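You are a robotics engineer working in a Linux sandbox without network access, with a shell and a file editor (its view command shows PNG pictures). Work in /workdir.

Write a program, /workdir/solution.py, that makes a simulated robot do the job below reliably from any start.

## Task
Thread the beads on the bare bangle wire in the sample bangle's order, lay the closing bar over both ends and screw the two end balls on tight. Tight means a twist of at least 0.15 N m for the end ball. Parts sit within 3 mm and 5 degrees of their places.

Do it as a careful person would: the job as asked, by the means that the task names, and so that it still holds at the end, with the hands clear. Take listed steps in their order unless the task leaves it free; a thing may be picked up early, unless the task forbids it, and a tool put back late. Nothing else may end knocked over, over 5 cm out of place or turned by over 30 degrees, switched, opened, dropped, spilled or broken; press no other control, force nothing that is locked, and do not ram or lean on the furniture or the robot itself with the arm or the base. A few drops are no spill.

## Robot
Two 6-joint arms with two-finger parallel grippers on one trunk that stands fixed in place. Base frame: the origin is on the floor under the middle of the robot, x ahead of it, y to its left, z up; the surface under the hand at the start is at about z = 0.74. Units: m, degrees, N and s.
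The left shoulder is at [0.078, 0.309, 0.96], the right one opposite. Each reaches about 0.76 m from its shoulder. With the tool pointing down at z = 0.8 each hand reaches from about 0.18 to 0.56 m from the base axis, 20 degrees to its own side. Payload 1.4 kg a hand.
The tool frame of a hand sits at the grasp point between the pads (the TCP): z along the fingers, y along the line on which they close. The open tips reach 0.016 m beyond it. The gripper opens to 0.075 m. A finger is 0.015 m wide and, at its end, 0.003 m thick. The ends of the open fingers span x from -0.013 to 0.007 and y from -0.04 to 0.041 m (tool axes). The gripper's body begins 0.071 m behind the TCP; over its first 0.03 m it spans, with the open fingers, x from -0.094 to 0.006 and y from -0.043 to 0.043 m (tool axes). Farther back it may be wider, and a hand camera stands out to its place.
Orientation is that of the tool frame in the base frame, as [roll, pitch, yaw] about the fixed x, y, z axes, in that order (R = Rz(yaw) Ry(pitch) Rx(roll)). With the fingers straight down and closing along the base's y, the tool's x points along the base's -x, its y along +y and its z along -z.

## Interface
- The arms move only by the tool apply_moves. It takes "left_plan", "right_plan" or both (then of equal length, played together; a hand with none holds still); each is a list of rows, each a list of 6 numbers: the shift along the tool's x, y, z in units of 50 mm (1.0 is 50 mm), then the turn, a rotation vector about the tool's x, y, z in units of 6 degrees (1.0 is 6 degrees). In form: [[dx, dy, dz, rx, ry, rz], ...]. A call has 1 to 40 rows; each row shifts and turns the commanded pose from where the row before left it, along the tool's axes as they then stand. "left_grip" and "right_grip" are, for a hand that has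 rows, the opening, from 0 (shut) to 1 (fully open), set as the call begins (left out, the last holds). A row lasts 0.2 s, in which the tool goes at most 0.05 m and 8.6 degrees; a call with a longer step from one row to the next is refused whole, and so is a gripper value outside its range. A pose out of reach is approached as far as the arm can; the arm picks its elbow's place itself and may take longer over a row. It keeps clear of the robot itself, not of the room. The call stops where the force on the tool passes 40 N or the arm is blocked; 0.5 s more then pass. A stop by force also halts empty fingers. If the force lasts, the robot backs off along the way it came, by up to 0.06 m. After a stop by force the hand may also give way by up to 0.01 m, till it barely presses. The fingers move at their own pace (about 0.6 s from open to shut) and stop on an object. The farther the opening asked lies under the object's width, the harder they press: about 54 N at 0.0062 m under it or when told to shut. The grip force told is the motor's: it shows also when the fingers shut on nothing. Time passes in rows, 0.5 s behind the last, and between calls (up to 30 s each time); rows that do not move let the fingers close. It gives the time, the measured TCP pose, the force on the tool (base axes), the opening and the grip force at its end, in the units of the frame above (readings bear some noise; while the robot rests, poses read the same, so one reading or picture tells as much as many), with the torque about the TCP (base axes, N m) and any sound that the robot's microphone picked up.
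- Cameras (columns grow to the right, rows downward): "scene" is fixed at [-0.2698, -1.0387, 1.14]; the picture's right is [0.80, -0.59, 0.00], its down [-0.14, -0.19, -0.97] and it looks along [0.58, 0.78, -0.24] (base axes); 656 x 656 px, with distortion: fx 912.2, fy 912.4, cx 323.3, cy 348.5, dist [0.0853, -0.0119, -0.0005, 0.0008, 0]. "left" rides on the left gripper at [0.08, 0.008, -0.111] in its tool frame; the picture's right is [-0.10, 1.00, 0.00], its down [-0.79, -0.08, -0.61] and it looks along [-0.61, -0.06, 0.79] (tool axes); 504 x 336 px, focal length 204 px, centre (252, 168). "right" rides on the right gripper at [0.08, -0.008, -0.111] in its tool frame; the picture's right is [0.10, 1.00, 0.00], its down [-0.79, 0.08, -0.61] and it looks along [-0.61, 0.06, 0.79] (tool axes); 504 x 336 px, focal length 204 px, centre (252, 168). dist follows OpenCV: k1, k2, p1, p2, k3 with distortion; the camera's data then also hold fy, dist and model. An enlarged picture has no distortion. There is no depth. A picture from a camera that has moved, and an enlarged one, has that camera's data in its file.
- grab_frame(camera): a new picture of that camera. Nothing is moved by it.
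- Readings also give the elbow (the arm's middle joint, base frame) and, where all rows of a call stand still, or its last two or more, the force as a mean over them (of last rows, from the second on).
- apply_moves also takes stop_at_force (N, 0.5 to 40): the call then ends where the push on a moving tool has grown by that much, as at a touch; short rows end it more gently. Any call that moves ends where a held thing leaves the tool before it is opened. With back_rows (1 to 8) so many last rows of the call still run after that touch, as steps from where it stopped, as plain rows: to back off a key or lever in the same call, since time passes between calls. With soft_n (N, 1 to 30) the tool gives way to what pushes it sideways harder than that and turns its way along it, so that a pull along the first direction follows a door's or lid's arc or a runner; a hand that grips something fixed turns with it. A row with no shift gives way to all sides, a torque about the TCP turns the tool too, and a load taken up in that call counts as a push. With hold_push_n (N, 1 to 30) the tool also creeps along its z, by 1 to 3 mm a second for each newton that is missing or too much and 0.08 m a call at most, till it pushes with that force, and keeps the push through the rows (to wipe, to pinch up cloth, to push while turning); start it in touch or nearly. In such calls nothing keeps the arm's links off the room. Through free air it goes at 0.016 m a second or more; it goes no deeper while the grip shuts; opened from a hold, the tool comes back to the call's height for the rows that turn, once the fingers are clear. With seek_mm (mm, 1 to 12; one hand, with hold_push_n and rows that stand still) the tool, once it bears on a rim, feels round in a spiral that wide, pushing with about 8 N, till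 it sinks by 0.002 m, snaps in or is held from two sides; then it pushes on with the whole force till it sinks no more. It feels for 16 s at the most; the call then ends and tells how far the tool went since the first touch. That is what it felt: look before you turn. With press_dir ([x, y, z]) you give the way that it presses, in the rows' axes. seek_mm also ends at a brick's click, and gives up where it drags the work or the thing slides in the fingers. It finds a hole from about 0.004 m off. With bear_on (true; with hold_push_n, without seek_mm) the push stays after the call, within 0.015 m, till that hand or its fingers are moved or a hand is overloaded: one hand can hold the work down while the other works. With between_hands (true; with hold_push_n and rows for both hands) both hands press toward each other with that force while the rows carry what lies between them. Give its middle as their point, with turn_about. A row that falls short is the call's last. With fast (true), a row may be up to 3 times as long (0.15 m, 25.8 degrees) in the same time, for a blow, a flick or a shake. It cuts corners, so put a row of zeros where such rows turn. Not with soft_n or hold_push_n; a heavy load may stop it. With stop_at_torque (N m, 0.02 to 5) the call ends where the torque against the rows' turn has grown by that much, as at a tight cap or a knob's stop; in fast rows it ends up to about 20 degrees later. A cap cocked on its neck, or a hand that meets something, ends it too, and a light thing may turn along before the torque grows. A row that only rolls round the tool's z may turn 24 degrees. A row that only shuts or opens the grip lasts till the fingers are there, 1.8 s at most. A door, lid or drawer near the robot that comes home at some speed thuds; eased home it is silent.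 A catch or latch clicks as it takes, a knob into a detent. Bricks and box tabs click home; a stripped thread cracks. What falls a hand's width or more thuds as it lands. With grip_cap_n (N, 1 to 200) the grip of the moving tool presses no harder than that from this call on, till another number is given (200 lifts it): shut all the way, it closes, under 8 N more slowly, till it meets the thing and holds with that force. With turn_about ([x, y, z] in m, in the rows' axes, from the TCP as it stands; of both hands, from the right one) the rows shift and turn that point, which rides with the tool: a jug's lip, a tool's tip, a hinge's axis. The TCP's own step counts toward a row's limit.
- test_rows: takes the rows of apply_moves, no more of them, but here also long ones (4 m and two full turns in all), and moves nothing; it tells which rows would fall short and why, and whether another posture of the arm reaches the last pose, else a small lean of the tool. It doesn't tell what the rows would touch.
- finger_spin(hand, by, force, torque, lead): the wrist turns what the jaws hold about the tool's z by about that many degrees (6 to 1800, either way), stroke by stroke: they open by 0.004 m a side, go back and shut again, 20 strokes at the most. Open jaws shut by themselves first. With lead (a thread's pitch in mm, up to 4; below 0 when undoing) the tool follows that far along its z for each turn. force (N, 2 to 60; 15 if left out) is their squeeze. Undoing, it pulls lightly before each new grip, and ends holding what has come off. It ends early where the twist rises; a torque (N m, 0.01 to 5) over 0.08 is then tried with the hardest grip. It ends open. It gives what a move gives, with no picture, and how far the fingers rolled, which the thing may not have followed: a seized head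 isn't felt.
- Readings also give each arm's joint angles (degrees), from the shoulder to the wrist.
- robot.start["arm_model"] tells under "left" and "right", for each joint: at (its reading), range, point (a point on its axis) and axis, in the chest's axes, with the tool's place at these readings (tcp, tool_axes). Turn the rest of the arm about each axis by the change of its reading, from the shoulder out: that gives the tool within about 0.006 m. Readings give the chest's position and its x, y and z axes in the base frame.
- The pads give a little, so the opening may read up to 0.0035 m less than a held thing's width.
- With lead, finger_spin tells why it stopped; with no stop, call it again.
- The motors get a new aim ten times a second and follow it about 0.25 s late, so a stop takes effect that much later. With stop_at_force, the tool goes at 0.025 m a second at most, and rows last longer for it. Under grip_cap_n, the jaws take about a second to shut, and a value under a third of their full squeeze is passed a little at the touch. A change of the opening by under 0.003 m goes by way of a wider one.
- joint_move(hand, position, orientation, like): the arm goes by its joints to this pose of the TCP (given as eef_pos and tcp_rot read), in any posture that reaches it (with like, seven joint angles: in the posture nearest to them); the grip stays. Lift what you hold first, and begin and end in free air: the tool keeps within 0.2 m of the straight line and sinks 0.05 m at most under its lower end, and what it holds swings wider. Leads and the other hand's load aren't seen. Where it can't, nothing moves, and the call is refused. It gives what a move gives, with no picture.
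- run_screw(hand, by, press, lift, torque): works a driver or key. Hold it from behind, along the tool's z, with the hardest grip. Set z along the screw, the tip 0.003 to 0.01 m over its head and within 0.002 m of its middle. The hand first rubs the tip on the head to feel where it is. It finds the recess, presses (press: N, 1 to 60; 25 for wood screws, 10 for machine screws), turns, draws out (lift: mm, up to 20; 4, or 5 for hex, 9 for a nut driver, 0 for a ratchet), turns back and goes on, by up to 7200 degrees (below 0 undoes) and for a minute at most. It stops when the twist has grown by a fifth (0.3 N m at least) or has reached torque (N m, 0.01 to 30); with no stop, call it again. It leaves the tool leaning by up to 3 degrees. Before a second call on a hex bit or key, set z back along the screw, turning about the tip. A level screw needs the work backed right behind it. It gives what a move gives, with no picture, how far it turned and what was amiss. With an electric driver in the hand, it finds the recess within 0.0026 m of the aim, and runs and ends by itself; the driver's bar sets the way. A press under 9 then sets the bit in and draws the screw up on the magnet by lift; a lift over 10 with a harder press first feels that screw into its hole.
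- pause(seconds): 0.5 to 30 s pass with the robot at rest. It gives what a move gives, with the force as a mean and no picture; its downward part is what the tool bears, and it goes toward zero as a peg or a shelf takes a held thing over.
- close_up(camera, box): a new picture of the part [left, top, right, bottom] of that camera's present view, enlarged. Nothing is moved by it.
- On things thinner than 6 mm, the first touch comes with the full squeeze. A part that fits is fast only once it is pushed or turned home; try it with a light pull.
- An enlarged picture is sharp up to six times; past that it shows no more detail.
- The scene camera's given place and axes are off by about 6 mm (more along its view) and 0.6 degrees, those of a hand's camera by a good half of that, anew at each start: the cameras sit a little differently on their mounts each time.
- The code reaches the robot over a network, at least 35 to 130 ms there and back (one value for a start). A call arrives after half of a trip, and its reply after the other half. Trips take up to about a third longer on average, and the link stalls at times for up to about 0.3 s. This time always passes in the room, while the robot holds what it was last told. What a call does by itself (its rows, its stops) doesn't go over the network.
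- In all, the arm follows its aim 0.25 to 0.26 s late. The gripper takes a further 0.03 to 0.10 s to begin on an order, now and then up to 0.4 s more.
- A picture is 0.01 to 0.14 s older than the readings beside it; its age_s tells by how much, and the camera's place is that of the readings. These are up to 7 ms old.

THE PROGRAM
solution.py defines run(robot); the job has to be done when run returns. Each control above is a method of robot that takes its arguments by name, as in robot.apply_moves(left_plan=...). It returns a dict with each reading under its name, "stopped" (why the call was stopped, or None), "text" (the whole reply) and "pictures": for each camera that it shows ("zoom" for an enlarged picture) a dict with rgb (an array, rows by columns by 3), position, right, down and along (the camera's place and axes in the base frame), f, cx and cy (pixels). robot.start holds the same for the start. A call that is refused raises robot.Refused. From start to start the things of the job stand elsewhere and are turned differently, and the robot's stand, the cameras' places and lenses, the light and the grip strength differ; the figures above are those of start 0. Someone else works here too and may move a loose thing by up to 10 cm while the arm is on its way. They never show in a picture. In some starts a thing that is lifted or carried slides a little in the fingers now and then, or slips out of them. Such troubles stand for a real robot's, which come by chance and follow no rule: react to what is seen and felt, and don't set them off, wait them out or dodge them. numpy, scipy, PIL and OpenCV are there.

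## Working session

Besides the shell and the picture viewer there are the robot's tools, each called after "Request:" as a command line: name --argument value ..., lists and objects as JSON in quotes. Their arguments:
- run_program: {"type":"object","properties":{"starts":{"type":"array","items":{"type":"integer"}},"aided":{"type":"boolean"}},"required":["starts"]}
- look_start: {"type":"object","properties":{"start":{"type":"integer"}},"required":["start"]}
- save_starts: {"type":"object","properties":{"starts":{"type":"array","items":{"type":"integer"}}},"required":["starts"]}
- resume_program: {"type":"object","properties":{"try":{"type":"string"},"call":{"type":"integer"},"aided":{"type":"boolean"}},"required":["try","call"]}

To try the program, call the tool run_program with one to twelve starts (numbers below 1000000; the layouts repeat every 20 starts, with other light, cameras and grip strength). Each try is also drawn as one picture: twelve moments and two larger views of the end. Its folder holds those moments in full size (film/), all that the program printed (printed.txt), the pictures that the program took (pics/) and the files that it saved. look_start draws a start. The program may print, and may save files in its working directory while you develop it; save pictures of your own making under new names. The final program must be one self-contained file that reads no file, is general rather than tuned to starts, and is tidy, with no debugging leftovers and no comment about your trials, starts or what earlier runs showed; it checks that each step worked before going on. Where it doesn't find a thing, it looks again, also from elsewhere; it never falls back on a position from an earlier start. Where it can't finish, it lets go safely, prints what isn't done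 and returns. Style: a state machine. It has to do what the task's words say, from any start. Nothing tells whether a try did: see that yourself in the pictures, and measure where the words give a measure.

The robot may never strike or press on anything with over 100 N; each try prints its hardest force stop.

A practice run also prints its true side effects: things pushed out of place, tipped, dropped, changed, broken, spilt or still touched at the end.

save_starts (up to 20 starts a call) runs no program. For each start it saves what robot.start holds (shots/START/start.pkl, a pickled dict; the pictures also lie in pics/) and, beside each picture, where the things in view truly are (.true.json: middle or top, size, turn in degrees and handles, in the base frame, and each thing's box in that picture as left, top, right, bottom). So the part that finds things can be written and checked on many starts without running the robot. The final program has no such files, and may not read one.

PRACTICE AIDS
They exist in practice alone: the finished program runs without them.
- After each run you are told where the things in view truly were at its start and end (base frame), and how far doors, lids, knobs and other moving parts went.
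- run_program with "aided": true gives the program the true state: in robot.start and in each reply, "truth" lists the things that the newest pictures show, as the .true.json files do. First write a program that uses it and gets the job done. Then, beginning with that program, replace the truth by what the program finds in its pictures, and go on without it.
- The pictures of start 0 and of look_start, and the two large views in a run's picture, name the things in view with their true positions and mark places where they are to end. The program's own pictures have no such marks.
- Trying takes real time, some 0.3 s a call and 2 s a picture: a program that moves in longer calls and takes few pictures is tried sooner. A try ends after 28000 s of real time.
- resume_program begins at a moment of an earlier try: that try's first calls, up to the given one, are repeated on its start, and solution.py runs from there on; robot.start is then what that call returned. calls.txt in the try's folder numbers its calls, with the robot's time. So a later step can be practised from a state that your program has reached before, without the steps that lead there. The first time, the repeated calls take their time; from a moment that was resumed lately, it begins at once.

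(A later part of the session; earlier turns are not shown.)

```bash
cd /workdir && ls runs | tail -15 && ls runs/046_start1003 && cmp solution.py runs/046_start1003/solution.py && wc solution.py && for d in runs/046_*; do echo "== $d"; cat $d/printed.txt; done
```

```text
045_start811
045_start813
045_start815
046_start1000
046_start1001
046_start1002
046_start1003
046_start1004
046_start1006
046_start1009
046_start1014
046_start1016
046_start1017
046_start1018
046_start1019
calls.txt
film
film.png
pics
printed.txt
solution.py
 2023 11961 99741 solution.py
== runs/046_start1000
pick: the closing bar is not where it was
tighten: the end ball is not tight yet
Done: the beads match the sample, the bar is on and both end balls are tight
== runs/046_start1001
pick: the teal bead is not where it was
inspect: the teal bead is not where it was
choose: no teal bead is in sight
tighten: the end ball is not tight yet
Done: the beads match the sample, the bar is on and both end balls are tight
== runs/046_start1002
Done: the beads match the sample, the bar is on and both end balls are tight
== runs/046_start1003
pick: the teal bead is not where it was
inspect: the teal bead is not where it was
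Done: the beads match the sample, the bar is on and both end balls are tight
== runs/046_start1004
Done: the beads match the sample, the bar is on and both end balls are tight
== runs/046_start1006
inspect: the pink bead is not where it was
tighten: the end ball is not tight yet
Done: the beads match the sample, the bar is on and both end balls are tight
== runs/046_start1009
Done: the beads match the sample, the bar is on and both end balls are tight
== runs/046_start1014
pick: the white bead is not where it was
inspect: the white bead is not where it was
Done: the beads match the sample, the bar is on and both end balls are tight
== runs/046_start1016
pick: the teal bead is not where it was
inspect: the teal bead is not where it was
Done: the beads match the sample, the bar is on and both end balls are tight
== runs/046_start1017
pick: the teal bead is not where it was
inspect: the teal bead is not where it was
tighten: the end ball is not tight yet
Done: the beads match the sample, the bar is on and both end balls are tight
== runs/046_start1018
inspect: the white bead is not where it was
tighten: the end ball is not tight yet
Done: the beads match the sample, the bar is on and both end balls are tight
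== runs/046_start1019
tighten: the end ball is not tight yet
Done: the beads match the sample, the bar is on and both end balls are tight
```

```bash
cd /workdir && sed -n 1,520p solution.py
```

```text
"""Make a bangle like the sample: thread the beads, lay the closing bar, screw on the end balls.

The state machine is the class Job at the end of the file. Its usual way is

    survey -> find_wire -> read_sample, then for each part
    choose -> inspect -> plan -> pick -> lift -> line_up
        -> thread                                             (a bead or the bar)
        -> start_ball -> measure_swing -> run_down -> tighten (an end ball)
    -> check -> advance, and at last finish.

A part that lies badly goes through drag or set_down first. A step that fails leads to recover, and too many
such steps to give_up. The arms' readings are a little off, so the hand's camera leads every fine move.
Lengths are in m and angles in degrees, but for joint angles, which are in radians.
"""
import itertools
from dataclasses import dataclass, field

import cv2
import numpy as np
from scipy.optimize import least_squares
from scipy.spatial.transform import Rotation

# Sizes of the parts and of the work place (m).
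TABLE_Z = 0.74
BOARD_HEIGHT = 0.007
RADIUS = 0.008
BEAD_HEIGHT = 0.012
BALL_HEIGHT = 0.015
WIRE_SPAN = 0.072
WIRE_TOP_Z = TABLE_Z + 0.127
BAR_SIZE = np.array([0.092, 0.016, 0.005])
BAR_REST_Z = TABLE_Z + 0.0185
CLEAR_Z = TABLE_Z + 0.215
UP = np.array([0.0, 0.0, 1.0])


class Trouble(Exception):
    """A step did not work out."""


# ---------------------------------------------------------------- geometry

def unit(v):
    v = np.asarray(v, float)
    return v / np.linalg.norm(v, axis=-1, keepdims=True)


def norm(v):
    return np.linalg.norm(v, axis=-1)


def turn(vector):
    return Rotation.from_rotvec(vector).as_matrix()


def turn_vector(matrix):
    return Rotation.from_matrix(matrix).as_rotvec()


def pose(rotation, position):
    out = np.eye(4)
    out[:3, :3], out[:3, 3] = rotation, position
    return out


def upright(yaw, position, tilt=0.0):
    """A frame with this heading, whose z leans that way by the tilt (degrees)."""
    return pose(Rotation.from_euler('ZY', [yaw, tilt], degrees=True).as_matrix(), position)


def shifted(frame, shift):
    return pose(frame[:3, :3], frame[:3, 3] + shift)


def place(frame, points):
    """Points given in a frame, in the axes that the frame is given in."""
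    return np.asarray(points) @ frame[:3, :3].T + frame[:3, 3]


def local(frame, points):
    return (np.asarray(points) - frame[:3, 3]) @ frame[:3, :3]


def tool_rotation(yaw, pitch, roll=0.0):
    """Fingers straight down, then swung out by pitch toward the heading yaw (degrees)."""
    return Rotation.from_euler('ZYZ', [yaw, 180 - pitch, roll], degrees=True).as_matrix()


def pose_with(rotation, tool_point, position):
    """The tool pose that puts a point of the tool at a position."""
    return pose(rotation, np.asarray(position) - rotation @ tool_point)


def heading(v):
    return float(np.degrees(np.arctan2(v[1], v[0])))


def level(degrees):
    a = np.radians(degrees)
    return np.stack([np.cos(a), np.sin(a), np.zeros_like(a)], -1)


def wrap(degrees, period=360.0):
    return (degrees + period / 2) % period - period / 2


def circle(n):
    return level(np.arange(n) * 360.0 / n)[:, :2]


# ---------------------------------------------------------------- arms

JOINTS = [0, 1, 3, 4, 5, 6]
HAND_MASS_POINT = np.array([-0.0445, 0.0, -0.12])
CAMERA_POINT = np.array([0.087, 0.0, -0.12])


class Chain:
    """Kinematics of one arm, and how the true hand and camera lie off the readings.

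    errors: joint offsets (6), sag of the three pitch joints (3), shift of the arm's foot (3),
    turn (3) and shift (3) of the camera on its mount.
    """
    USUAL_ERRORS = np.r_[np.zeros(6), np.radians([0.5, 0.5, 2.0]), np.zeros(9)]
    ERROR_SCALE = np.r_[np.radians([0.5, 0.6, 0.6, 3, 3, 3]), np.radians([0.7, 1, 2]), 0.015, 0.008, 0.01,
                        np.radians([0.3] * 3), 0.004, 0.004, 0.008]

    def __init__(self, start, side):
        model, chest = start['arm_model'][side], np.array(start['chest position'])
        self.side = side
        self.zero = np.radians(model['at'])[JOINTS]
        self.limits = np.radians(model['range'])[JOINTS]
        self.points = np.array(model['point'])[JOINTS] + chest
        self.axes = unit(np.array(model['axis'])[JOINTS])
        self.tool = pose(Rotation.from_matrix(np.transpose(model['tool_axes'])).as_matrix(), model['tcp'] + chest)
        self.foot = self.points[0]
        self.given_mount = np.linalg.inv(self.read_pose(start)) @ camera_pose(start['pictures'][side])
        self.errors = self.USUAL_ERRORS.copy()
        self.table_tone = np.zeros(3)

    def read_pose(self, reading):
        rotation = Rotation.from_euler('xyz', reading[self.side + '_tcp_rot'], degrees=True)
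        return pose(rotation.as_matrix(), reading[self.side + '_eef_pos'])

    def read_joints(self, reading):
        seed = np.radians(reading[self.side + '_joint angles'])[JOINTS]
        return self.invert(self.read_pose(reading), seed, self.nominal, self.limits + [-0.05, 0.05])[0]

    def links(self, q):
        """The tool pose, and each joint's axis and a point on it."""
        frame, axes, points = np.eye(4), np.empty((6, 3)), np.empty((6, 3))
        for i, rotation in enumerate(turn(self.axes * (q - self.zero)[:, None])):
            axes[i], points[i] = frame[:3, :3] @ self.axes[i], place(frame, self.points[i])
            frame = frame @ pose(rotation, self.points[i] - rotation @ self.points[i])
        return frame @ self.tool, axes, points

    def nominal(self, q):
        return self.links(q)[0]

    def jacobian(self, q, tool_point=(0.0, 0.0, 0.0)):
        tool, axes, points = self.links(q)
        return np.vstack([np.cross(axes, place(tool, tool_point) - points).T, axes.T])

    def wrist_spheres(self, q):
        """Spheres that cover the wrist and the forearm's end: x, y, z (tool axes) and radius."""
        tool, axes, points = self.links(q)
        middle = points[4] - 0.039 * axes[4]
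        centres = [*np.linspace(points[5], middle, 3), *np.linspace(middle, points[3], 4),
                   *np.linspace(middle, middle + 0.07 * axes[4], 4), *np.linspace(points[3], points[2], 10)[:4]]
        return np.c_[local(tool, centres), np.full(len(centres), 0.035)]

    def true(self, q):
        """Where the tool truly is at these readings."""
        bent = q + self.errors[:6]
        bent[1:4] -= self.errors[6:9] * (self.jacobian(q, HAND_MASS_POINT)[2, 1:4] + [0.35, 0.25, 0.05])
        tool = self.nominal(bent)
        return shifted(tool, self.offset(tool[:3, 3]))

    def offset(self, point):
        """The shift of the whole arm, and that the hand travels a little less far than it is read to."""
        return self.errors[9:12] - [0.007, 0.014, 0] * (point - [0.4, self.foot[1] / 2, 0])

    @property
    def mount(self):
        return self.given_mount @ pose(turn(self.errors[12:15]), self.errors[15:18])

    def bearing(self, point):
        return heading(point - self.foot)

    def solve(self, goal, seed, spare=0.004):
        """Joint angles for a true tool pose. The elbow keeps some reach to spare, as a straight arm is unsteady."""
        upper, lower = np.diff(self.points[1:4], axis=0)
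        outward = self.offset(goal[:3, 3]) @ level(self.bearing(goal[:3, 3]))
        spare += max(outward, -outward - 0.008, 0)
        limits = self.limits + [0.03, -0.03]
        limits[2, 0] = (self.zero[2] - np.arccos(unit(upper) @ unit(lower))
                        + 2 * np.arccos(1 - spare / (norm(upper) + norm(lower))))
        return self.invert(goal, seed, self.true, limits)

    def nearest(self, goal, seed):
        """The pose nearest to a goal that the arm gets to with ease."""
        return self.true(self.solve(goal, seed, spare=0.012)[0])

    def reaches(self, goal, spare=0.01):
        """Whether the arm gets to a pose without folding up, and with the camera clear of the robot's trunk."""
        q, miss = self.solve(goal, self.zero, spare)
        camera = place(self.nominal(q), CAMERA_POINT)
        over_trunk = camera[2] > 0.92 and norm((camera - self.foot)[:2]) > 0.115
        return miss < 3e-4 and q[1] > np.radians(-28) and (camera[0] > 0.205 or abs(camera[1]) > 0.48 or over_trunk)

    def invert(self, goal, q, forward, limits):
        """Joint angles for a tool pose, and by how much they miss it."""
        weights = np.array([1, 1, 1, 0.2, 0.2, 0.2])
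        for _ in range(25):
            now = forward(q)
            miss = weights * np.r_[goal[:3, 3] - now[:3, 3], turn_vector(goal[:3, :3] @ now[:3, :3].T)]
            jac = weights[:, None] * self.jacobian(q)
            for _ in range(2):
                step = np.linalg.solve(jac.T @ jac + 2e-5 * np.eye(6), jac.T @ miss)
                jac[:, np.clip(q + step, *limits.T) == q] = 0
            if np.abs(step).max() < 1e-5:
                break
            q = np.clip(q + step * min(1.0, 0.4 / np.abs(step).max()), *limits.T)
        return q, norm(miss)


def finger_corners(opening, side):
    """The corners of one finger (tool axes)."""
    outline = [(0.007, 0.016, 0.003), (-0.006, 0.016, 0.003), (-0.075, -0.06, 0.0055), (0.007, -0.06, 0.0055)]
    return np.array([[x, side * (opening / 2 + t), z] for x, z, thick in outline for t in (0, thick)])


# ---------------------------------------------------------------- pictures

OPPONENT_COLOURS = np.float32([[1 / 3, 1 / 3, 1 / 3], [0.8, -0.8, 0], [-0.4, -0.4, 0.8]])
TONE_AXES = OPPONENT_COLOURS * np.float32([[1], [2.5], [2.5]])
TONE_FLOOR = 12


def camera_pose(picture):
    axes = np.transpose([picture['right'], picture['down'], picture['along']])
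    return pose(Rotation.from_matrix(axes).as_matrix(), picture['position'])


class View:
    """A picture with its pinhole camera."""

    def __init__(self, rgb, focal, centre, frame):
        self.rgb, self.focal, self.centre, self.frame = rgb, focal, np.asarray(centre, float), frame

    @property
    def eye(self):
        return self.frame[:3, 3]

    @property
    def matrix(self):
        return np.array([[self.focal, 0, self.centre[0]], [0, self.focal, self.centre[1]], [0, 0, 1]])

    def project(self, points):
        p = local(self.frame, points)
        return self.centre + self.focal * p[..., :2] / np.maximum(p[..., 2:], 1e-4)

    def ray(self, pixels):
        xy = (np.asarray(pixels, float) - self.centre) / self.focal
        return unit(np.concatenate([xy, np.ones_like(xy[..., :1])], -1)) @ self.frame[:3, :3].T

    def on_level(self, pixels, z):
        return meet_level(self.eye, self.ray(pixels), z)

    def pixels(self, step=1):
        rows, columns = self.rgb.shape[:2]
        return np.stack(np.meshgrid(np.arange(0.0, columns, step), np.arange(0.0, rows, step)), -1)

    def shows(self, points, margin=0.0):
        pixels = self.project(points)
        return np.all((pixels >= margin) & (pixels <= np.array(self.rgb.shape[1::-1]) - 1 - margin), -1)

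    def covered(self, bodies, margin):
        """The mask of convex bodies, each given by its corners, with a margin in pixels."""
        mask = np.zeros(self.rgb.shape[:2], np.uint8)
        for corners in bodies:
            hull = cv2.convexHull(np.clip(self.project(corners), -2e4, 2e4).astype(np.int32))
            cv2.polylines(cv2.fillConvexPoly(mask, hull, 1), [hull], True, 1, 2 * margin)
        return mask

    def facing(self, point, pixel_size, half):
        """The part round a point, as an upright camera aimed at it would see it: balls are circles there."""
        along = unit(point - self.eye)
        right = unit(np.cross(along, UP + [1e-3, 0, 0]))
        frame = pose(np.transpose([right, np.cross(along, right), along]), self.eye)
        out = View(None, norm(point - self.eye) / pixel_size, [half, half], frame)
        shrink = self.focal / out.focal
        source = cv2.GaussianBlur(self.rgb, (0, 0), 0.45 * shrink) if shrink > 1.3 else self.rgb
        warp = self.matrix @ self.frame[:3, :3].T @ frame[:3, :3] @ np.linalg.inv(out.matrix)
        out.rgb = cv2.warpPerspective(source, warp, (2 * half + 1,) * 2, borderMode=cv2.BORDER_REPLICATE,
                                      flags=cv2.INTER_CUBIC | cv2.WARP_INVERSE_MAP)
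        return out


class HandView(View):
    """A picture of a hand's camera, which keeps the joint angles it was taken at."""

    def __init__(self, picture, chain, joints):
        super().__init__(picture['rgb'], picture['f'], [picture['cx'] - 0.5, picture['cy'] - 0.5], None)
        self.chain, self.joints = chain, joints
        self.put(chain.true(joints))

    def put(self, tool):
        self.tool, self.frame = tool, tool @ self.chain.mount

    @property
    def table_tone(self):
        return self.chain.table_tone


def meet_level(eye, rays, z):
    return eye + rays * (z - eye[..., 2:]) / np.minimum(rays[..., 2:], -1e-3)


def sample(image, pixels):
    """The image's values at these places."""
    pixels = np.asarray(pixels, np.float32)
    shape = pixels.shape[:-1] + image.shape[2:]
    if not pixels.size:
        return np.zeros(shape, image.dtype)
    flat = pixels.reshape(-1, pixels.shape[-2], 2)
    values = cv2.remap(image, flat[..., 0], flat[..., 1], cv2.INTER_LINEAR, borderMode=cv2.BORDER_REPLICATE)
    return values.reshape(shape)


def tones(rgb, blur=0.7):
    """Lightness, redness and blueness on a log scale, where exposure and colour cast are mere offsets."""
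    return cv2.transform(np.log(cv2.GaussianBlur(rgb.astype(np.float32), (0, 0), blur) + TONE_FLOOR), TONE_AXES)


def rgb_of(tone):
    return np.exp(np.linalg.solve(TONE_AXES, tone)) - TONE_FLOOR


# ---------------------------------------------------------------- beads and balls in pictures

# Redness and blueness of each kind of round part against the table's.
PALETTE = {'white': (-0.06, 0.19), 'teal': (-1.84, 1.09), 'pink': (1.12, 0.24), 'yellow': (0.27, -2.13),
           'purple': (0.64, 1.44), 'red': (2.31, -0.69), 'orange': (1.31, -1.86), 'blue': (-1.12, 2.04),
           'ball': (0.28, -1.32)}


@dataclass(eq=False)
class Sighting:
    """A round thing in one picture."""
    view: View
    ray: np.ndarray
    distance: float
    roundness: float
    kind: str
    free: float

    def at(self, z=TABLE_Z + RADIUS):
        return meet_level(self.view.eye, self.view.frame[:3, :3] @ self.ray, z)


def colour_of(tone):
    """The palette's name for a tone that is given against the table's, or None."""
    misses = {name: norm(tone[1:] - np.array(hue)) / (0.13 + 0.3 * norm(hue)) for name, hue in PALETTE.items()}
    name = min(misses, key=misses.get)
    return name if misses[name] < 1 else None


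def kind_of(tone, table_tone):
    """The kind of round part with a tone that is given against the table's. Gold is paler than yellow."""
    name = colour_of(tone)
    if name in ('yellow', 'ball'):
        _, green, blue = rgb_of(tone + table_tone) / rgb_of(table_tone)
        return 'ball' if blue > green * (0.27 + 0.15 * green) else 'yellow'
    return None if name == 'white' and tone[0] < -0.8 else name


def is_stand(tone):
    return (tone[..., 1] < -0.8) & (np.abs(tone[..., 2] - 0.6) < 0.7)


def is_ground(tone):
    """Whether tones, given against the table's, are those of the table, a beading board or the stand's foot."""
    return (np.abs(tone[..., 1]) < 0.25) & (np.abs(tone[..., 2]) < 0.62) & (tone[..., 0] > -1.25) | is_stand(tone)


def round_spots(view, floor=0.12):
    """Places on the table where a bead-sized disc stands out from all that is round it."""
    middle = view.on_level(np.array(view.rgb.shape[1::-1]) / 2, TABLE_Z)
    size = RADIUS * view.focal / norm(middle - view.eye)
    step = max(2, int(size / 6))
    pixels = view.pixels(step)
    points = view.on_level(pixels, TABLE_Z + RADIUS)
    rays = unit(points - view.eye)
    across = unit(np.cross(rays, view.frame[:3, 1]))
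    a, b = (view.project(points + RADIUS * e) - pixels for e in (across, np.cross(rays, across)))
    image = tones(view.rgb, max(0.8, size / 12))
    steps = [norm(sample(image, pixels + 0.7 * (a * c + b * s)) - sample(image, pixels + 1.25 * (a * c + b * s)))
             for c, s in circle(20)]
    score = np.sort(steps, 0)[2:9].mean(0)
    score[(points[..., 0] < 0.13) | (points[..., 0] > 0.92) | (np.abs(points[..., 1]) > 0.75)] = 0
    peaks = (score > floor) & (score == cv2.dilate(score, np.ones((7, 7), np.uint8)))
    return sorted(zip(score[peaks], points[peaks]), key=lambda spot: -spot[0])


def fit_round(view, point):
    """Fit the outline of the bead-sized ball that lies about at a point."""
    radius = 32.0
    patch = view.facing(point, RADIUS / radius, 60)
    image = tones(patch.rgb, max(1.0, 0.5 * patch.focal / view.focal))
    spokes = circle(72)
    centre = patch.centre.copy()
    design = np.c_[spokes, np.ones(len(spokes))]
    for reach in (9, 4):
        radii = radius + np.arange(-reach, reach + 0.1, 0.5)
        along = centre + spokes[:, None] * radii[:, None]
        best = norm(sample(image, along + spokes[:, None]) - sample(image, along - spokes[:, None])).argmax(1)
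        edge, found = centre + spokes * radii[best, None], (best > 0) & (best < len(radii) - 1)
        for scale in (4, 2, 1.5, 1, 1, 1):
            miss = norm(edge - centre) - radius
            weight = found / (1 + (miss / scale) ** 2) + 1e-6
            step = np.linalg.lstsq(design * weight[:, None], miss * weight, rcond=None)[0]
            centre, radius = centre + step[:2], radius + step[2]
    inside = np.median(image[norm(patch.pixels() - np.clip(centre, 30, 90)) < 26], 0) - view.table_tone
    ring = sample(image, centre + 46 * spokes) - view.table_tone
    return Sighting(view, patch.ray(centre) @ view.frame[:3, :3], RADIUS * patch.focal / max(radius, 1.0),
                    np.mean(found & (np.abs(miss) < 2)), kind_of(inside, view.table_tone), np.mean(is_ground(ring)))


def sight_round_parts(view):
    """The beads and balls that a picture shows on the table."""
    out = []
    for contrast, point in round_spots(view):
        size = RADIUS * view.focal / local(view.frame, point)[2]
        if size < 4.2 or not view.shows(point, 1.2 * size) or any(norm(s.at() - point) < 0.01 for s in out):
            continue
        seen = fit_round(view, point)
        if (seen.kind and seen.roundness > 0.42 and seen.free > 0.6 and (seen.kind == 'white' or contrast > 0.5)
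                and 0.8 < seen.distance / norm(point - view.eye) < 1.35):
            out.append(seen)
    return out


# ---------------------------------------------------------------- exact shapes in close pictures

@dataclass(eq=False)
class Shape:
    """Points on the edges of a body, each with its direction and the normals of the two faces that meet there.

    Edges that are not solid must be missing in a picture: they mark where a rod has ended.
    """
    points: np.ndarray
    tangents: np.ndarray
    normals: np.ndarray
    sharp: np.ndarray
    solid: np.ndarray

    @classmethod
    def of(cls, edges, missing=()):
        columns = [np.broadcast_arrays(*edge, i < len(edges)) for i, edge in enumerate([*edges, *missing])]
        points, tangents, first, second, sharp, solid = (np.concatenate(c) for c in zip(*columns))
        return cls(points, unit(tangents), np.stack([first, second], 1), sharp[:, 0], solid[:, 0])

    @classmethod
    def joined(cls, pieces, frame, view):
        """What a picture shows of a body made of several shapes, each at its place. Each hides those before it."""
        columns, hidden = [], view.covered([], 1)
        for shape, own in reversed(pieces):
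            points, rotation = place(frame @ own, shape.points), own[:3, :3].T
            shown = view.shows(points, 3) & (sample(hidden, view.project(points)) == 0)
            hidden |= view.covered([points[shape.solid]], 1)
            columns.append([column[shown] for column in (place(own, shape.points), shape.tangents @ rotation,
                                                         shape.normals @ rotation, shape.sharp, shape.solid)])
        return cls(*(np.concatenate(c) for c in zip(*columns)))

    @property
    def flank(self):
        """The same body without its sharp edges."""
        return Shape(*(column[~self.sharp] for column in vars(self).values()))

    def seen_from(self, eye):
        front = np.einsum('nij,nj->ni', self.normals, eye - self.points) > 0
        return np.where(self.sharp, front.any(1), front[:, 0] != front[:, 1])


def rim(radius, centre, normal):
    """The edge of an upright hole."""
    out = level(np.arange(0, 360, 10))
    return centre + radius * out, np.cross(UP, out), normal, normal, True


def lathe(profile, sharp):
    """The edges of a turned body. The profile gives radius and height in mm, from the bottom up."""
    out = level(np.arange(0, 360, 6))
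    before, after = (level(np.arange(0, 360, 6) + half) for half in (-3, 3))
    profile = np.array(profile) / 1000
    runs = np.diff(profile, axis=0)
    edges = []
    for i, ((r, h), (dr, dh)) in enumerate(zip(profile, runs)):
        if i:
            below = runs[i - 1, 1] * out - runs[i - 1, 0] * UP
            edges.append((r * out + h * UP, np.cross(UP, out), below, dh * out - dr * UP, i in sharp))
        count = round(dh / (0.09 * profile[:, 0].max()))
        for t in (np.arange(count) + 0.5) / max(count, 1):
            edges.append(((r + t * dr) * out + (h + t * dh) * UP, dr * out + dh * UP,
                          dh * before - dr * UP, dh * after - dr * UP, False))
    return edges


def cuboid(size):
    """The edges of a box."""
    edges = []
    for along, first, second in (np.roll(np.eye(3), k, 0) for k in range(3)):
        steps = np.arange(0.001, size @ along, 0.0015 if size @ along > 0.03 else 0.0007)[:, None] - size @ along / 2
        for a, b in itertools.product((first, -first), (second, -second)):
            edges.append(((a + b) * size / 2 + steps * along, along, a, b, True))
    return edges


BEAD_PROFILE = [(0, -6), (6.17, -6), (7.43, -4), (7.93, -1.7), (7.93, 1.7), (7.43, 4), (6.17, 6), (0, 6)]
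```

View /workdir/runs/046_start1003/film.png

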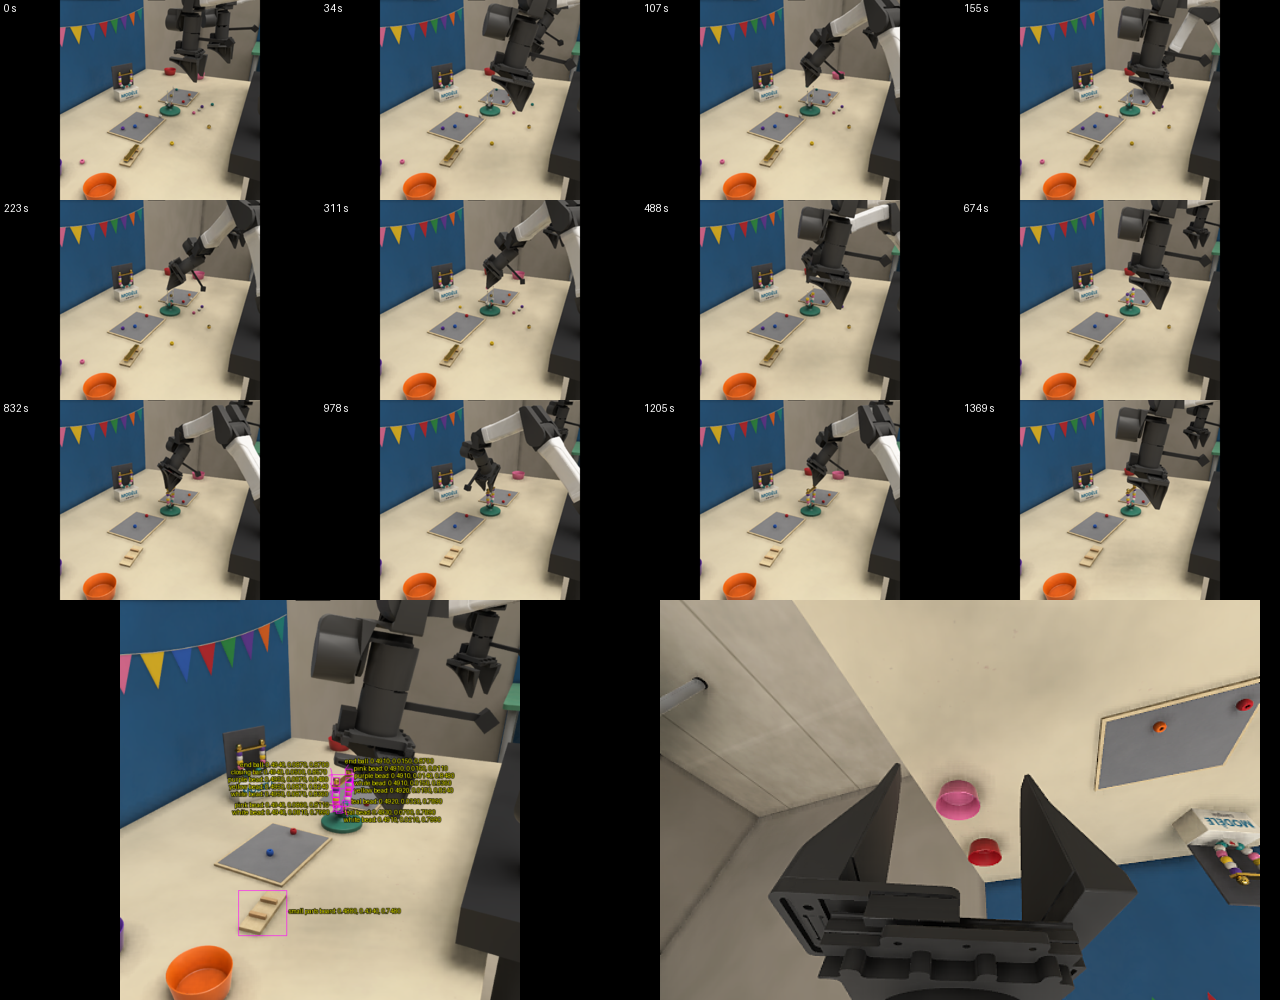

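```bash
cd /workdir && sed -n 1330,1720p solution.py
```

```text
def park_pose(arm):
    return pose(tool_rotation(arm.sign * 25, 10), [0.27, arm.sign * 0.42, 1.0])


def survey_views(arms, swing):
    """Pictures of the whole table. With a swing (degrees) about the arms' feet they are taken from elsewhere."""
    views = []
    for arm in arms:
        arm.move(park_pose(arm), opening=FULL_OPENING)
    for arm in arms:
        swung = upright(arm.sign * swing, arm.foot) @ upright(0, -arm.foot)
        for yaw, pitch, (x, y, z) in SURVEY:
            arm.move(swung @ pose(tool_rotation(arm.sign * yaw, pitch), [x, arm.sign * y, z]), rest=1)
            views += [arm.look(box) for box in ([0, 0, 270, 180], [234, 0, 504, 180])]
        arm.table_tone = measure_table_tone([v for v in views if v.chain is arm])
        arm.move(park_pose(arm))
    return views


def view_poses(arms, table, part, elevations):
    """Arms, with poses above all things, whose cameras see a part clear of the fingers."""
    for arm in sorted(arms, key=lambda a: norm(a.foot - part.position)):
        for swing, elevation in itertools.product((0, -30, 30, -60, 60), elevations):
            yaw = arm.bearing(part.position) + swing
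            rotation = tool_rotation(yaw, 72 - elevation)
            eye, sight = rotation @ arm.mount[:3, 3], tool_rotation(yaw, 90 - elevation)[:, 2]
            goal = pose(rotation, part.position - eye + sight * (CLEAR_Z + eye[2] - part.position[2]) / sight[2])
            if table.in_sight(goal[:3, 3] + eye, part) and arm.reaches(goal):
                yield arm, goal


def front_poses(arms, bangle, pitch):
    """Arms, with poses, whose cameras see a whole bangle from before it: the less the pitch, the more from above."""
    for back, arm, swing in itertools.product((0, 0.06, 0.14, 0.2, 0.26), arms, (0, -15, 15, -30, 30)):
        rotation = tool_rotation(bangle.yaw + swing, pitch)
        goal = pose_with(rotation, [0.024, 0, 0.071], bangle.middle - back * level(bangle.yaw + swing))
        if arm.reaches(goal):
            yield arm, goal


def way_to(arm, goal, table, load=None):
    """Poses that lead a hand to a goal, in one arch over whatever lies between."""
    first, last = arm.joints, arm.solve(goal, arm.zero)[0]
    spheres = np.concatenate([*hand_spheres(arm.opening), np.zeros((0, 4)) if load is None else load])
    coarse = np.array([arm.true(q) for q in np.linspace(first, last, 6)])
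    lengths = [max(norm(b[:3, 3] - a[:3, 3]) / 0.027, norm(turn_vector(a[:3, :3].T @ b[:3, :3])) / 0.11)
               for a, b in zip(coarse, coarse[1:])]
    postures = np.linspace(first, last, 2 + int(sum(lengths)))
    poses = [arm.true(q) for q in postures]
    heights = np.array([p[2, 3] + table.rise(p, np.r_[spheres, arm.wrist_spheres(q)]) for p, q in zip(poses, postures)])
    heights = np.minimum(np.maximum.accumulate(heights), np.maximum.accumulate(heights[::-1])[::-1])
    return [arm.nearest(shifted(p, (z - p[2, 3]) * UP), q) for p, z, q in zip(poses, heights, postures)]


# ---------------------------------------------------------------- choosing grasps

PICK_PITCHES = (-35, -20, 0, 20, 25, 30, 35, 40, 45, 50, 53)
RELEASE_PITCHES = np.arange(-35, 51)
FIRST_STROKE = 45


class Grasp:
    """How a hand holds a part, or is to: frame is the part's, in the tool's axes, with its x ahead of the hand."""

    def __init__(self, arm, part, rotation, point):
        self.arm, self.part, self.rotation, self.point = arm, part, rotation, point
        self.opening = self.frame = None
        self.saw(pose(rotation.T @ part.frame[:3, :3], point))

    def saw(self, frame):
        """Take over where the part was seen in the tool's axes, as far as the flat pads allow it."""
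        axis = frame[:3, 2]
        if self.part.kind != 'ball' and axis[0] + axis[2] > 0:
            axis = -axis
        across = frame[:3, 1] * np.sign(frame[1, 1]) if self.part.kind == 'bar' else np.array([1e-3, 1, 0])
        ahead = unit(np.cross(np.clip(across, -0.025, [0.025, 1, 0.025]), axis))
        between_pads = np.clip(frame[:3, 3], [-1, -0.001, -1], [1, 0.001, 1])
        self.frame = pose(np.transpose([ahead, np.cross(axis, ahead), axis]), between_pads)

    @property
    def held_at(self):
        return self.arm.here @ self.frame

    def tool_over(self, height):
        """The tool pose so high over the one that takes the part where it lies."""
        return pose_with(self.rotation, self.point, self.part.position + height * UP)

    def tool_for(self, yaw, position):
        """The tool pose that holds the part upright at a position."""
        return upright(yaw, position) @ np.linalg.inv(self.frame)

    def release(self):
        """How many more grasps the part needs if it is set down as well as can be, and the pitch for that."""
        ups = -level(RELEASE_PITCHES)[:, :2] @ self.frame[[2, 0], 2]
        ups = ups if self.part.kind == 'ball' else np.abs(ups)
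        if ups.max() > 0.96 or self.part.kind == 'bar':
            return 1, RELEASE_PITCHES[ups.argmax()]
        if np.abs(ups).min() < 0.14:
            return 2, RELEASE_PITCHES[np.abs(ups).argmin()]
        return 3, RELEASE_PITCHES[np.abs(ups).argmax()]

    def delivery(self, bangle, attempt=0):
        """A heading from which the hand can put the part on the wire, another for each attempt; or None.

        Round parts come best from before the other end: the span of the ends then gives the truest distance.
        The bar must be held so that the camera sees its top.
        """
        x, y, z = self.frame[:3, 2]
        if not (15 <= np.degrees(np.arctan2(-x, -z)) <= (47 if self.part.kind == 'bar' else 58) and abs(y) < 0.25):
            return None
        over = bangle.tip(bangle.end) + 0.035 * UP
        angles = np.array([90, -90]) if self.part.kind == 'bar' else bangle.end * np.array([20, 10, 30, 0, 40, -10, 50])
        strokes = (0, FIRST_STROKE) if self.part.kind == 'ball' else (0,)
        for yaw in bangle.yaw + np.roll(angles, -attempt):
            if all(self.arm.reaches(self.tool_for(yaw - stroke, over)) for stroke in strokes):
                return yaw
        return None


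def grip_point(pitch, depth):
    """Where a part's middle sits on the pads (tool axes) when their lowest corner is so far below it."""
    sine, cosine = abs(np.sin(np.radians(pitch))), np.cos(np.radians(pitch))
    inward = min(depth / (sine + cosine), 0.0048)
    across = min((depth - inward * cosine) / max(sine, 1e-3), 0.005) if pitch else 0.0065
    return np.array([0.007 - across if pitch > 0 else across - 0.006, 0, 0.016 - inward])


def grasp_options(arms, part):
    """Ways to take a part: what speaks against each, how many more grasps it leaves to do, and the grasp.

    The bar sets the hand's heading, so there the hand may lean sideways to reach farther.
    """
    step, leans = (180, (0, 4, 8)) if part.kind == 'bar' else (10, (0,))
    yaws = heading(part.frame[:3, 0]) + np.arange(0, 360, step)
    for arm, yaw, pitch, lean in itertools.product(arms, yaws, PICK_PITCHES, np.radians(leans)):
        swing, far = wrap(yaw - arm.bearing(part.position)), norm((part.position - arm.foot)[:2])
        if abs(swing) < 125 and far < 0.53 + 0.26 * (np.sin(np.radians(pitch)) * np.cos(np.radians(swing)) + lean):
            rotation = turn(-np.sign(swing) * lean * level(yaw)) @ tool_rotation(yaw, pitch)
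            grasp = Grasp(arm, part, rotation, grip_point(pitch, part.depth - 0.0005 - 0.01 * lean))
            tried = sum(np.exp(-norm(turn_vector(r.T @ rotation)) / 0.3) for r in part.tried)
            cost = abs(swing) / 40 + abs(pitch - 38) / 15 + 20 * (max(far - 0.5, 0) + lean) + 4 * tried
            more = grasp.release()[0]
            yield from ((cost + 10 * n, n, grasp) for n in ((0, 1) if more == 1 else (more,)))


def plan_grasp(arms, table, part, most=3):
    """The best grasp of a part after which it needs at most so many more, or None."""
    best, least, deliverable = None, np.inf, {}
    for cost, more, grasp in sorted(grasp_options(arms, part), key=lambda option: option[0]):
        if more > most or cost >= least:
            continue
        arm, goal = grasp.arm, grasp.tool_over(0.0)
        key = (arm, *np.round(grasp.frame[:3, 2], 2))
        if not more and key not in deliverable:
            deliverable[key] = grasp.delivery(table.bangle) is not None
        if not (more or deliverable[key]):
            continue
        cost += 3 * (not table.in_sight(place(goal, arm.mount[:3, 3]), part))
        for opening, narrow in ((0.032, 0), (0.024, 1)):
            room = table.room(goal, opening, part)
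            total = cost + narrow + (max(0.007 - room, 0) / 0.002) ** 2
            if room > -0.004 and total < least and table.admits(arm, goal, spare=0.005):
                best, least, grasp.opening = grasp, total, opening
    return best


def plan_drag(arms, table, part):
    """An arm, its pose with the lower open finger hooked over a part, and a shift that brings the part nearer."""
    for arm in sorted(arms, key=lambda a: norm(a.foot - part.position)):
        for pitch, swing, roll in itertools.product((60, 68, 76), (0, -10, 10, -25, 25, -40, 40), (90, -90)):
            yaw = arm.bearing(part.position) + swing
            finger = np.array([0, -np.sign(roll) * (FULL_OPENING / 2 + 0.003), 0.008])
            hook, shift = part.position + part.depth * UP + 0.005 * level(yaw), -0.04 * level(yaw)
            goal = pose_with(tool_rotation(yaw, pitch, roll), finger, hook)
            if (all(table.room(shifted(goal, t * shift), FULL_OPENING, part) > -0.004 for t in (0, 0.5, 1))
                    and all(table.admits(arm, shifted(goal, by), spare=0.005) for by in (0.01 * UP, shift))):
                return arm, goal, shift
    raise Trouble(f'the {part} is out of reach')


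class Swing:
    """The widest clockwise swing of a hand round a ball on the wire.

    The hand's errors change along the swing, so the ball's place is kept for each heading.
    """
    PITCH = 35
    POINT = np.array([0.002, 0, 0.0105])

    def __init__(self, arms, ball):
        self.curve = np.array([ball])
        swings = [(arm, [yaw for yaw in arm.bearing(ball) + np.arange(72, -73, -8)
                         if arm.reaches(self.tool_at(yaw, 0.005), spare=0.015)]) for arm in arms]
        self.arm, yaws = max(swings, key=lambda swing: len(swing[1]) - norm(swing[0].foot - ball))
        if len(yaws) < 5:
            raise Trouble('no hand can swing round the end ball')
        self.first, self.last = yaws[0], yaws[-1]

    def ball_at(self, yaw):
        return np.polyval(self.curve, yaw)

    def saw(self, yaw, ball):
        self.curve[-1] += ball - self.ball_at(yaw)

    def tool_at(self, yaw, above=0.0, point=POINT):
        return pose_with(tool_rotation(yaw, self.PITCH), point, self.ball_at(yaw) + above * UP)


def plan_set_down(arms, table, grasp, regrasp):
    """A tool pose that lays the held part on the table; for a regrasp, so that the next grasp is a better one."""
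    more, pitch = grasp.release()
    fallback = None
    for spot in table.free_spots(0.06 if grasp.part.kind == 'bar' else 0.035)[:12]:
        for swing in sorted(range(-120, 121, 15), key=abs):
            rotation = tool_rotation(grasp.arm.bearing(spot) + swing, pitch)
            laid = Part(grasp.part.kind, pose(rotation @ grasp.frame[:3, :3], spot))
            laid.frame[2, 3] += laid.depth
            goal = pose_with(rotation, grasp.frame[:3, 3], laid.position)
            if (table.room(goal, 0.032, laid) > 0
                    and all(table.admits(grasp.arm, shifted(goal, z * UP)) for z in (0, 0.02))):
                if not regrasp or plan_grasp(arms, table, laid, more - 1):
                    return goal
                fallback = goal if fallback is None else fallback
    if fallback is None:
        raise Trouble(f'there is no place to set the {grasp.part} down')
    return fallback


# ---------------------------------------------------------------- the job

TOUCH_GRIP_N = 4
CARRY_GRIP_N = 25
TURNING_GRIP_N = 30
FULL_GRIP_N = 200
RELEASE_OPENING = 0.028
SWING_OPENING = 0.034
SEAT_TWIST_NM = 0.1
TIGHTENING_TWIST_NM = 0.2
PROOF_TWIST_NM = 0.17
MOST_TURNS = 12
SURVEY_SWINGS = (0, 25, -12, 50)
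THREADING_TRIES = np.array([(0, 0), (-0.0021, 0), (0.0021, 0), (0, -0.0018), (0, 0.0018)])
TROUBLES_A_PART = 14
GRASPS_A_PART = 24


class Job:
    """The state machine. Each state is a method that does one step, checks it and returns the next state."""

    def __init__(self, robot):
        shared = {'reading': robot.start}
        self.robot, self.table = robot, Table()
        self.arms = [Arm(robot, side, shared) for side in ('left', 'right')]
        self.part = self.grasp = self.yaw = self.swing = self.failed = None
        self.holding = self.calibrated = False
        self.troubles = self.surveys = self.grasps = self.turned = 0
        self.setbacks = (Trouble, robot.Refused, ValueError, IndexError, cv2.error)

    @property
    def bangle(self):
        return self.table.bangle

    def run(self, state):
        """Go from state to state till one returns None."""
        while state:
            try:
                state = state()
            except self.setbacks as trouble:
                print(f'{state.__name__}: {trouble}')
                self.failed, self.troubles = state.__name__, self.troubles + 1
                state = self.recover if self.troubles <= TROUBLES_A_PART else self.give_up

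    # ---- helpers

    def travel(self, arm, goal, opening=None):
        """Take a hand through free air to a goal, with the other one out of its way."""
        if arm is not self.arm:
            self.travel(self.arm, park_pose(self.arm))
            self.arm = arm
        load = None
        if self.holding:
            ends = BAR_HOLES if self.part.kind == 'bar' else np.zeros((1, 3))
            load = np.c_[place(self.grasp.frame, ends), np.full(len(ends), 0.01)]
        way = way_to(arm, goal, self.table, load)
        legs = [way[:1], way[1:]] if way[0][2, 3] - arm.here[2, 3] > 0.015 else [way]
        legs = legs + [[goal]] if way[-1][2, 3] - goal[2, 3] > 0.015 else legs[:-1] + [legs[-1] + [goal]]
        for leg in legs:
            arm.move(*leg, opening=opening, rest=1)

    def let_go(self):
        self.arm.grip(RELEASE_OPENING)
        self.holding = False
        self.arm.nudge(0.03 * UP, step=0.01)

    def lay_down(self, regrasp):
        """Lay the held part on a free spot of the table."""
        arm, goal = self.arm, plan_set_down(self.arms, self.table, self.grasp, regrasp)
        self.travel(arm, shifted(goal, 0.03 * UP))
        arm.settle(shifted(goal, 0.009 * UP), 0.003)
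        arm.move(shifted(goal, -0.002 * UP), step=0.003, rest=1, free=False)
        self.part.frame, self.part.tried = self.grasp.held_at, []
        self.table.parts.append(self.part)
        self.let_go()

    def see_lying(self, reach):
        """Find the part on the table from close by. Returns whether it is within reach of where it was."""
        part = self.part
        fit = part.fit_in(self.arm.look_at(place(part.frame, part.shape.points), 0.01), reach)
        if fit.support > 0.4:
            part.frame = fit.frame if part.kind == 'bar' else pose(part.frame[:3, :3], fit.position)
        return fit.support > 0.4

    def see_held(self, view, reach):
        """Find the part between the fingers, where it may have slid or tipped. A ball may also be the wrong way up."""
        expected, shape = self.grasp.held_at, self.part.shape
        if self.part.kind == 'bar':
            size, pixel, tips, leeway = 0.056, 0.0002, (0, -4, 4, -8, 8), dict(depth=0.002, tilt=3, spin=5)
        elif self.part.is_bead:
            size, pixel, tips, leeway = 0.0135, 0.00012, range(-36, 37, 9), dict(depth=3e-5, tilt=3)
        else:
            size, pixel, tips, leeway = 0.0135, 0.00012, (0, -12, 12, -24, 24, 180), dict(depth=3e-5)
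        edges = Edges(view, expected[:3, 3], size + reach, pixel)
        fits = {tip: edges.find(shape, [expected @ upright(0, np.zeros(3), tip)], reach, **leeway) for tip in tips}
        fit = fits[max(tips, key=lambda tip: fits[tip].support + 0.14 * (tip == 0))]
        if fit.support < 0.35 or self.arm.width < 0.008:
            raise Trouble(f'the {self.part} is not in the fingers as it was')
        self.grasp.saw(np.linalg.inv(self.arm.here) @ fit.frame)

    def bangle_views(self, turns):
        """Pictures from before the bangle, each after the bangle has been found in it anew."""
        arms = sorted(self.arms, key=lambda a: a is not self.arm)[:2 - self.holding]
        for arm, goal in itertools.islice(front_poses(arms, self.bangle, 30), 2):
            self.travel(arm, goal, None if self.holding else FULL_OPENING)
            view = arm.look_at(self.bangle.corners)
            if self.bangle.find(view, turns):
                yield view

    def over_wire(self, offset, turned=0.0):
        """The tool pose that holds the part's underside so far ahead of, beside and above the wire's end."""
        seat = upright(self.yaw, self.bangle.tip(self.bangle.end) + self.part.height / 2 * UP)
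        return self.grasp.tool_for(self.yaw + turned, place(seat, offset))

    def off_wire(self):
        """How far the held part's underside is ahead of, beside and above the wire's end."""
        return local(self.over_wire(np.zeros(3)) @ self.grasp.frame, self.grasp.held_at[:3, 3])

    def swing_to(self, yaw, above=0.004):
        """Swing the open hand round the ball to a heading, and find the ball from there."""
        arm, swing = self.arm, self.swing
        now = heading(-arm.here[:3, 0])
        eased = (1 - np.cos(np.linspace(0, np.pi, 3 + int(abs(yaw - now) / 14))[1:])) / 2
        arm.move(*[swing.tool_at(now + t * (yaw - now), above) for t in eased], swing=24, rest=1, fast=True)
        ball = swing.ball_at(yaw)
        fit = Edges(arm.look_at(ball), ball, 0.022, 0.00012).find(BALL, [upright(0, ball)], 0.008, depth=0.004, tilt=2)
        if fit.support < 0.4:
            raise Trouble('the end ball is not on the wire')
        swing.saw(yaw, fit.position)

    def stroke(self, span, pace, squeeze, twist):
        """Grip the ball and turn it by a span, at a pace (degrees a row). Returns whether it met that twist."""
        arm, swing = self.arm, self.swing
        first = min(swing.first, (swing.first + swing.last + span) / 2)
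        self.swing_to(first)
        arm.settle(swing.tool_at(first), 0.0015, tries=9)
        point = local(arm.here, swing.ball_at(first)) * [1, 0, 1]
        arm.grip(0.0, grip_cap_n=squeeze)
        if arm.width < 0.012:
            raise Trouble('the fingers missed the end ball')
        yaws = np.arange(first - pace, max(first - span, swing.last) - 0.1, -pace)
        arc = [swing.tool_at(yaw, point=point) for yaw in yaws]
        stopped = arm.move(*arc, swing=8.5, free=False, stop_at_torque=twist)
        held = arm.width > 0.012
        self.turned += first - heading(-arm.here[:3, 0])
        arm.grip(SWING_OPENING)
        if not held:
            raise Trouble('the fingers came off the end ball')
        return stopped

    # ---- states

    def survey(self):
        """Look over the whole table, each time from elsewhere. The first pictures also calibrate the arms."""
        swing = SURVEY_SWINGS[self.surveys % len(SURVEY_SWINGS)]
        self.surveys += 1
        if self.bangle:
            self.travel(self.arm, park_pose(self.arm))
        views = survey_views(self.arms, swing)
        sightings = [seen for view in views for seen in sight_round_parts(view)]
        if not self.calibrated:
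            calibrate(views, sightings, FULL_OPENING)
```

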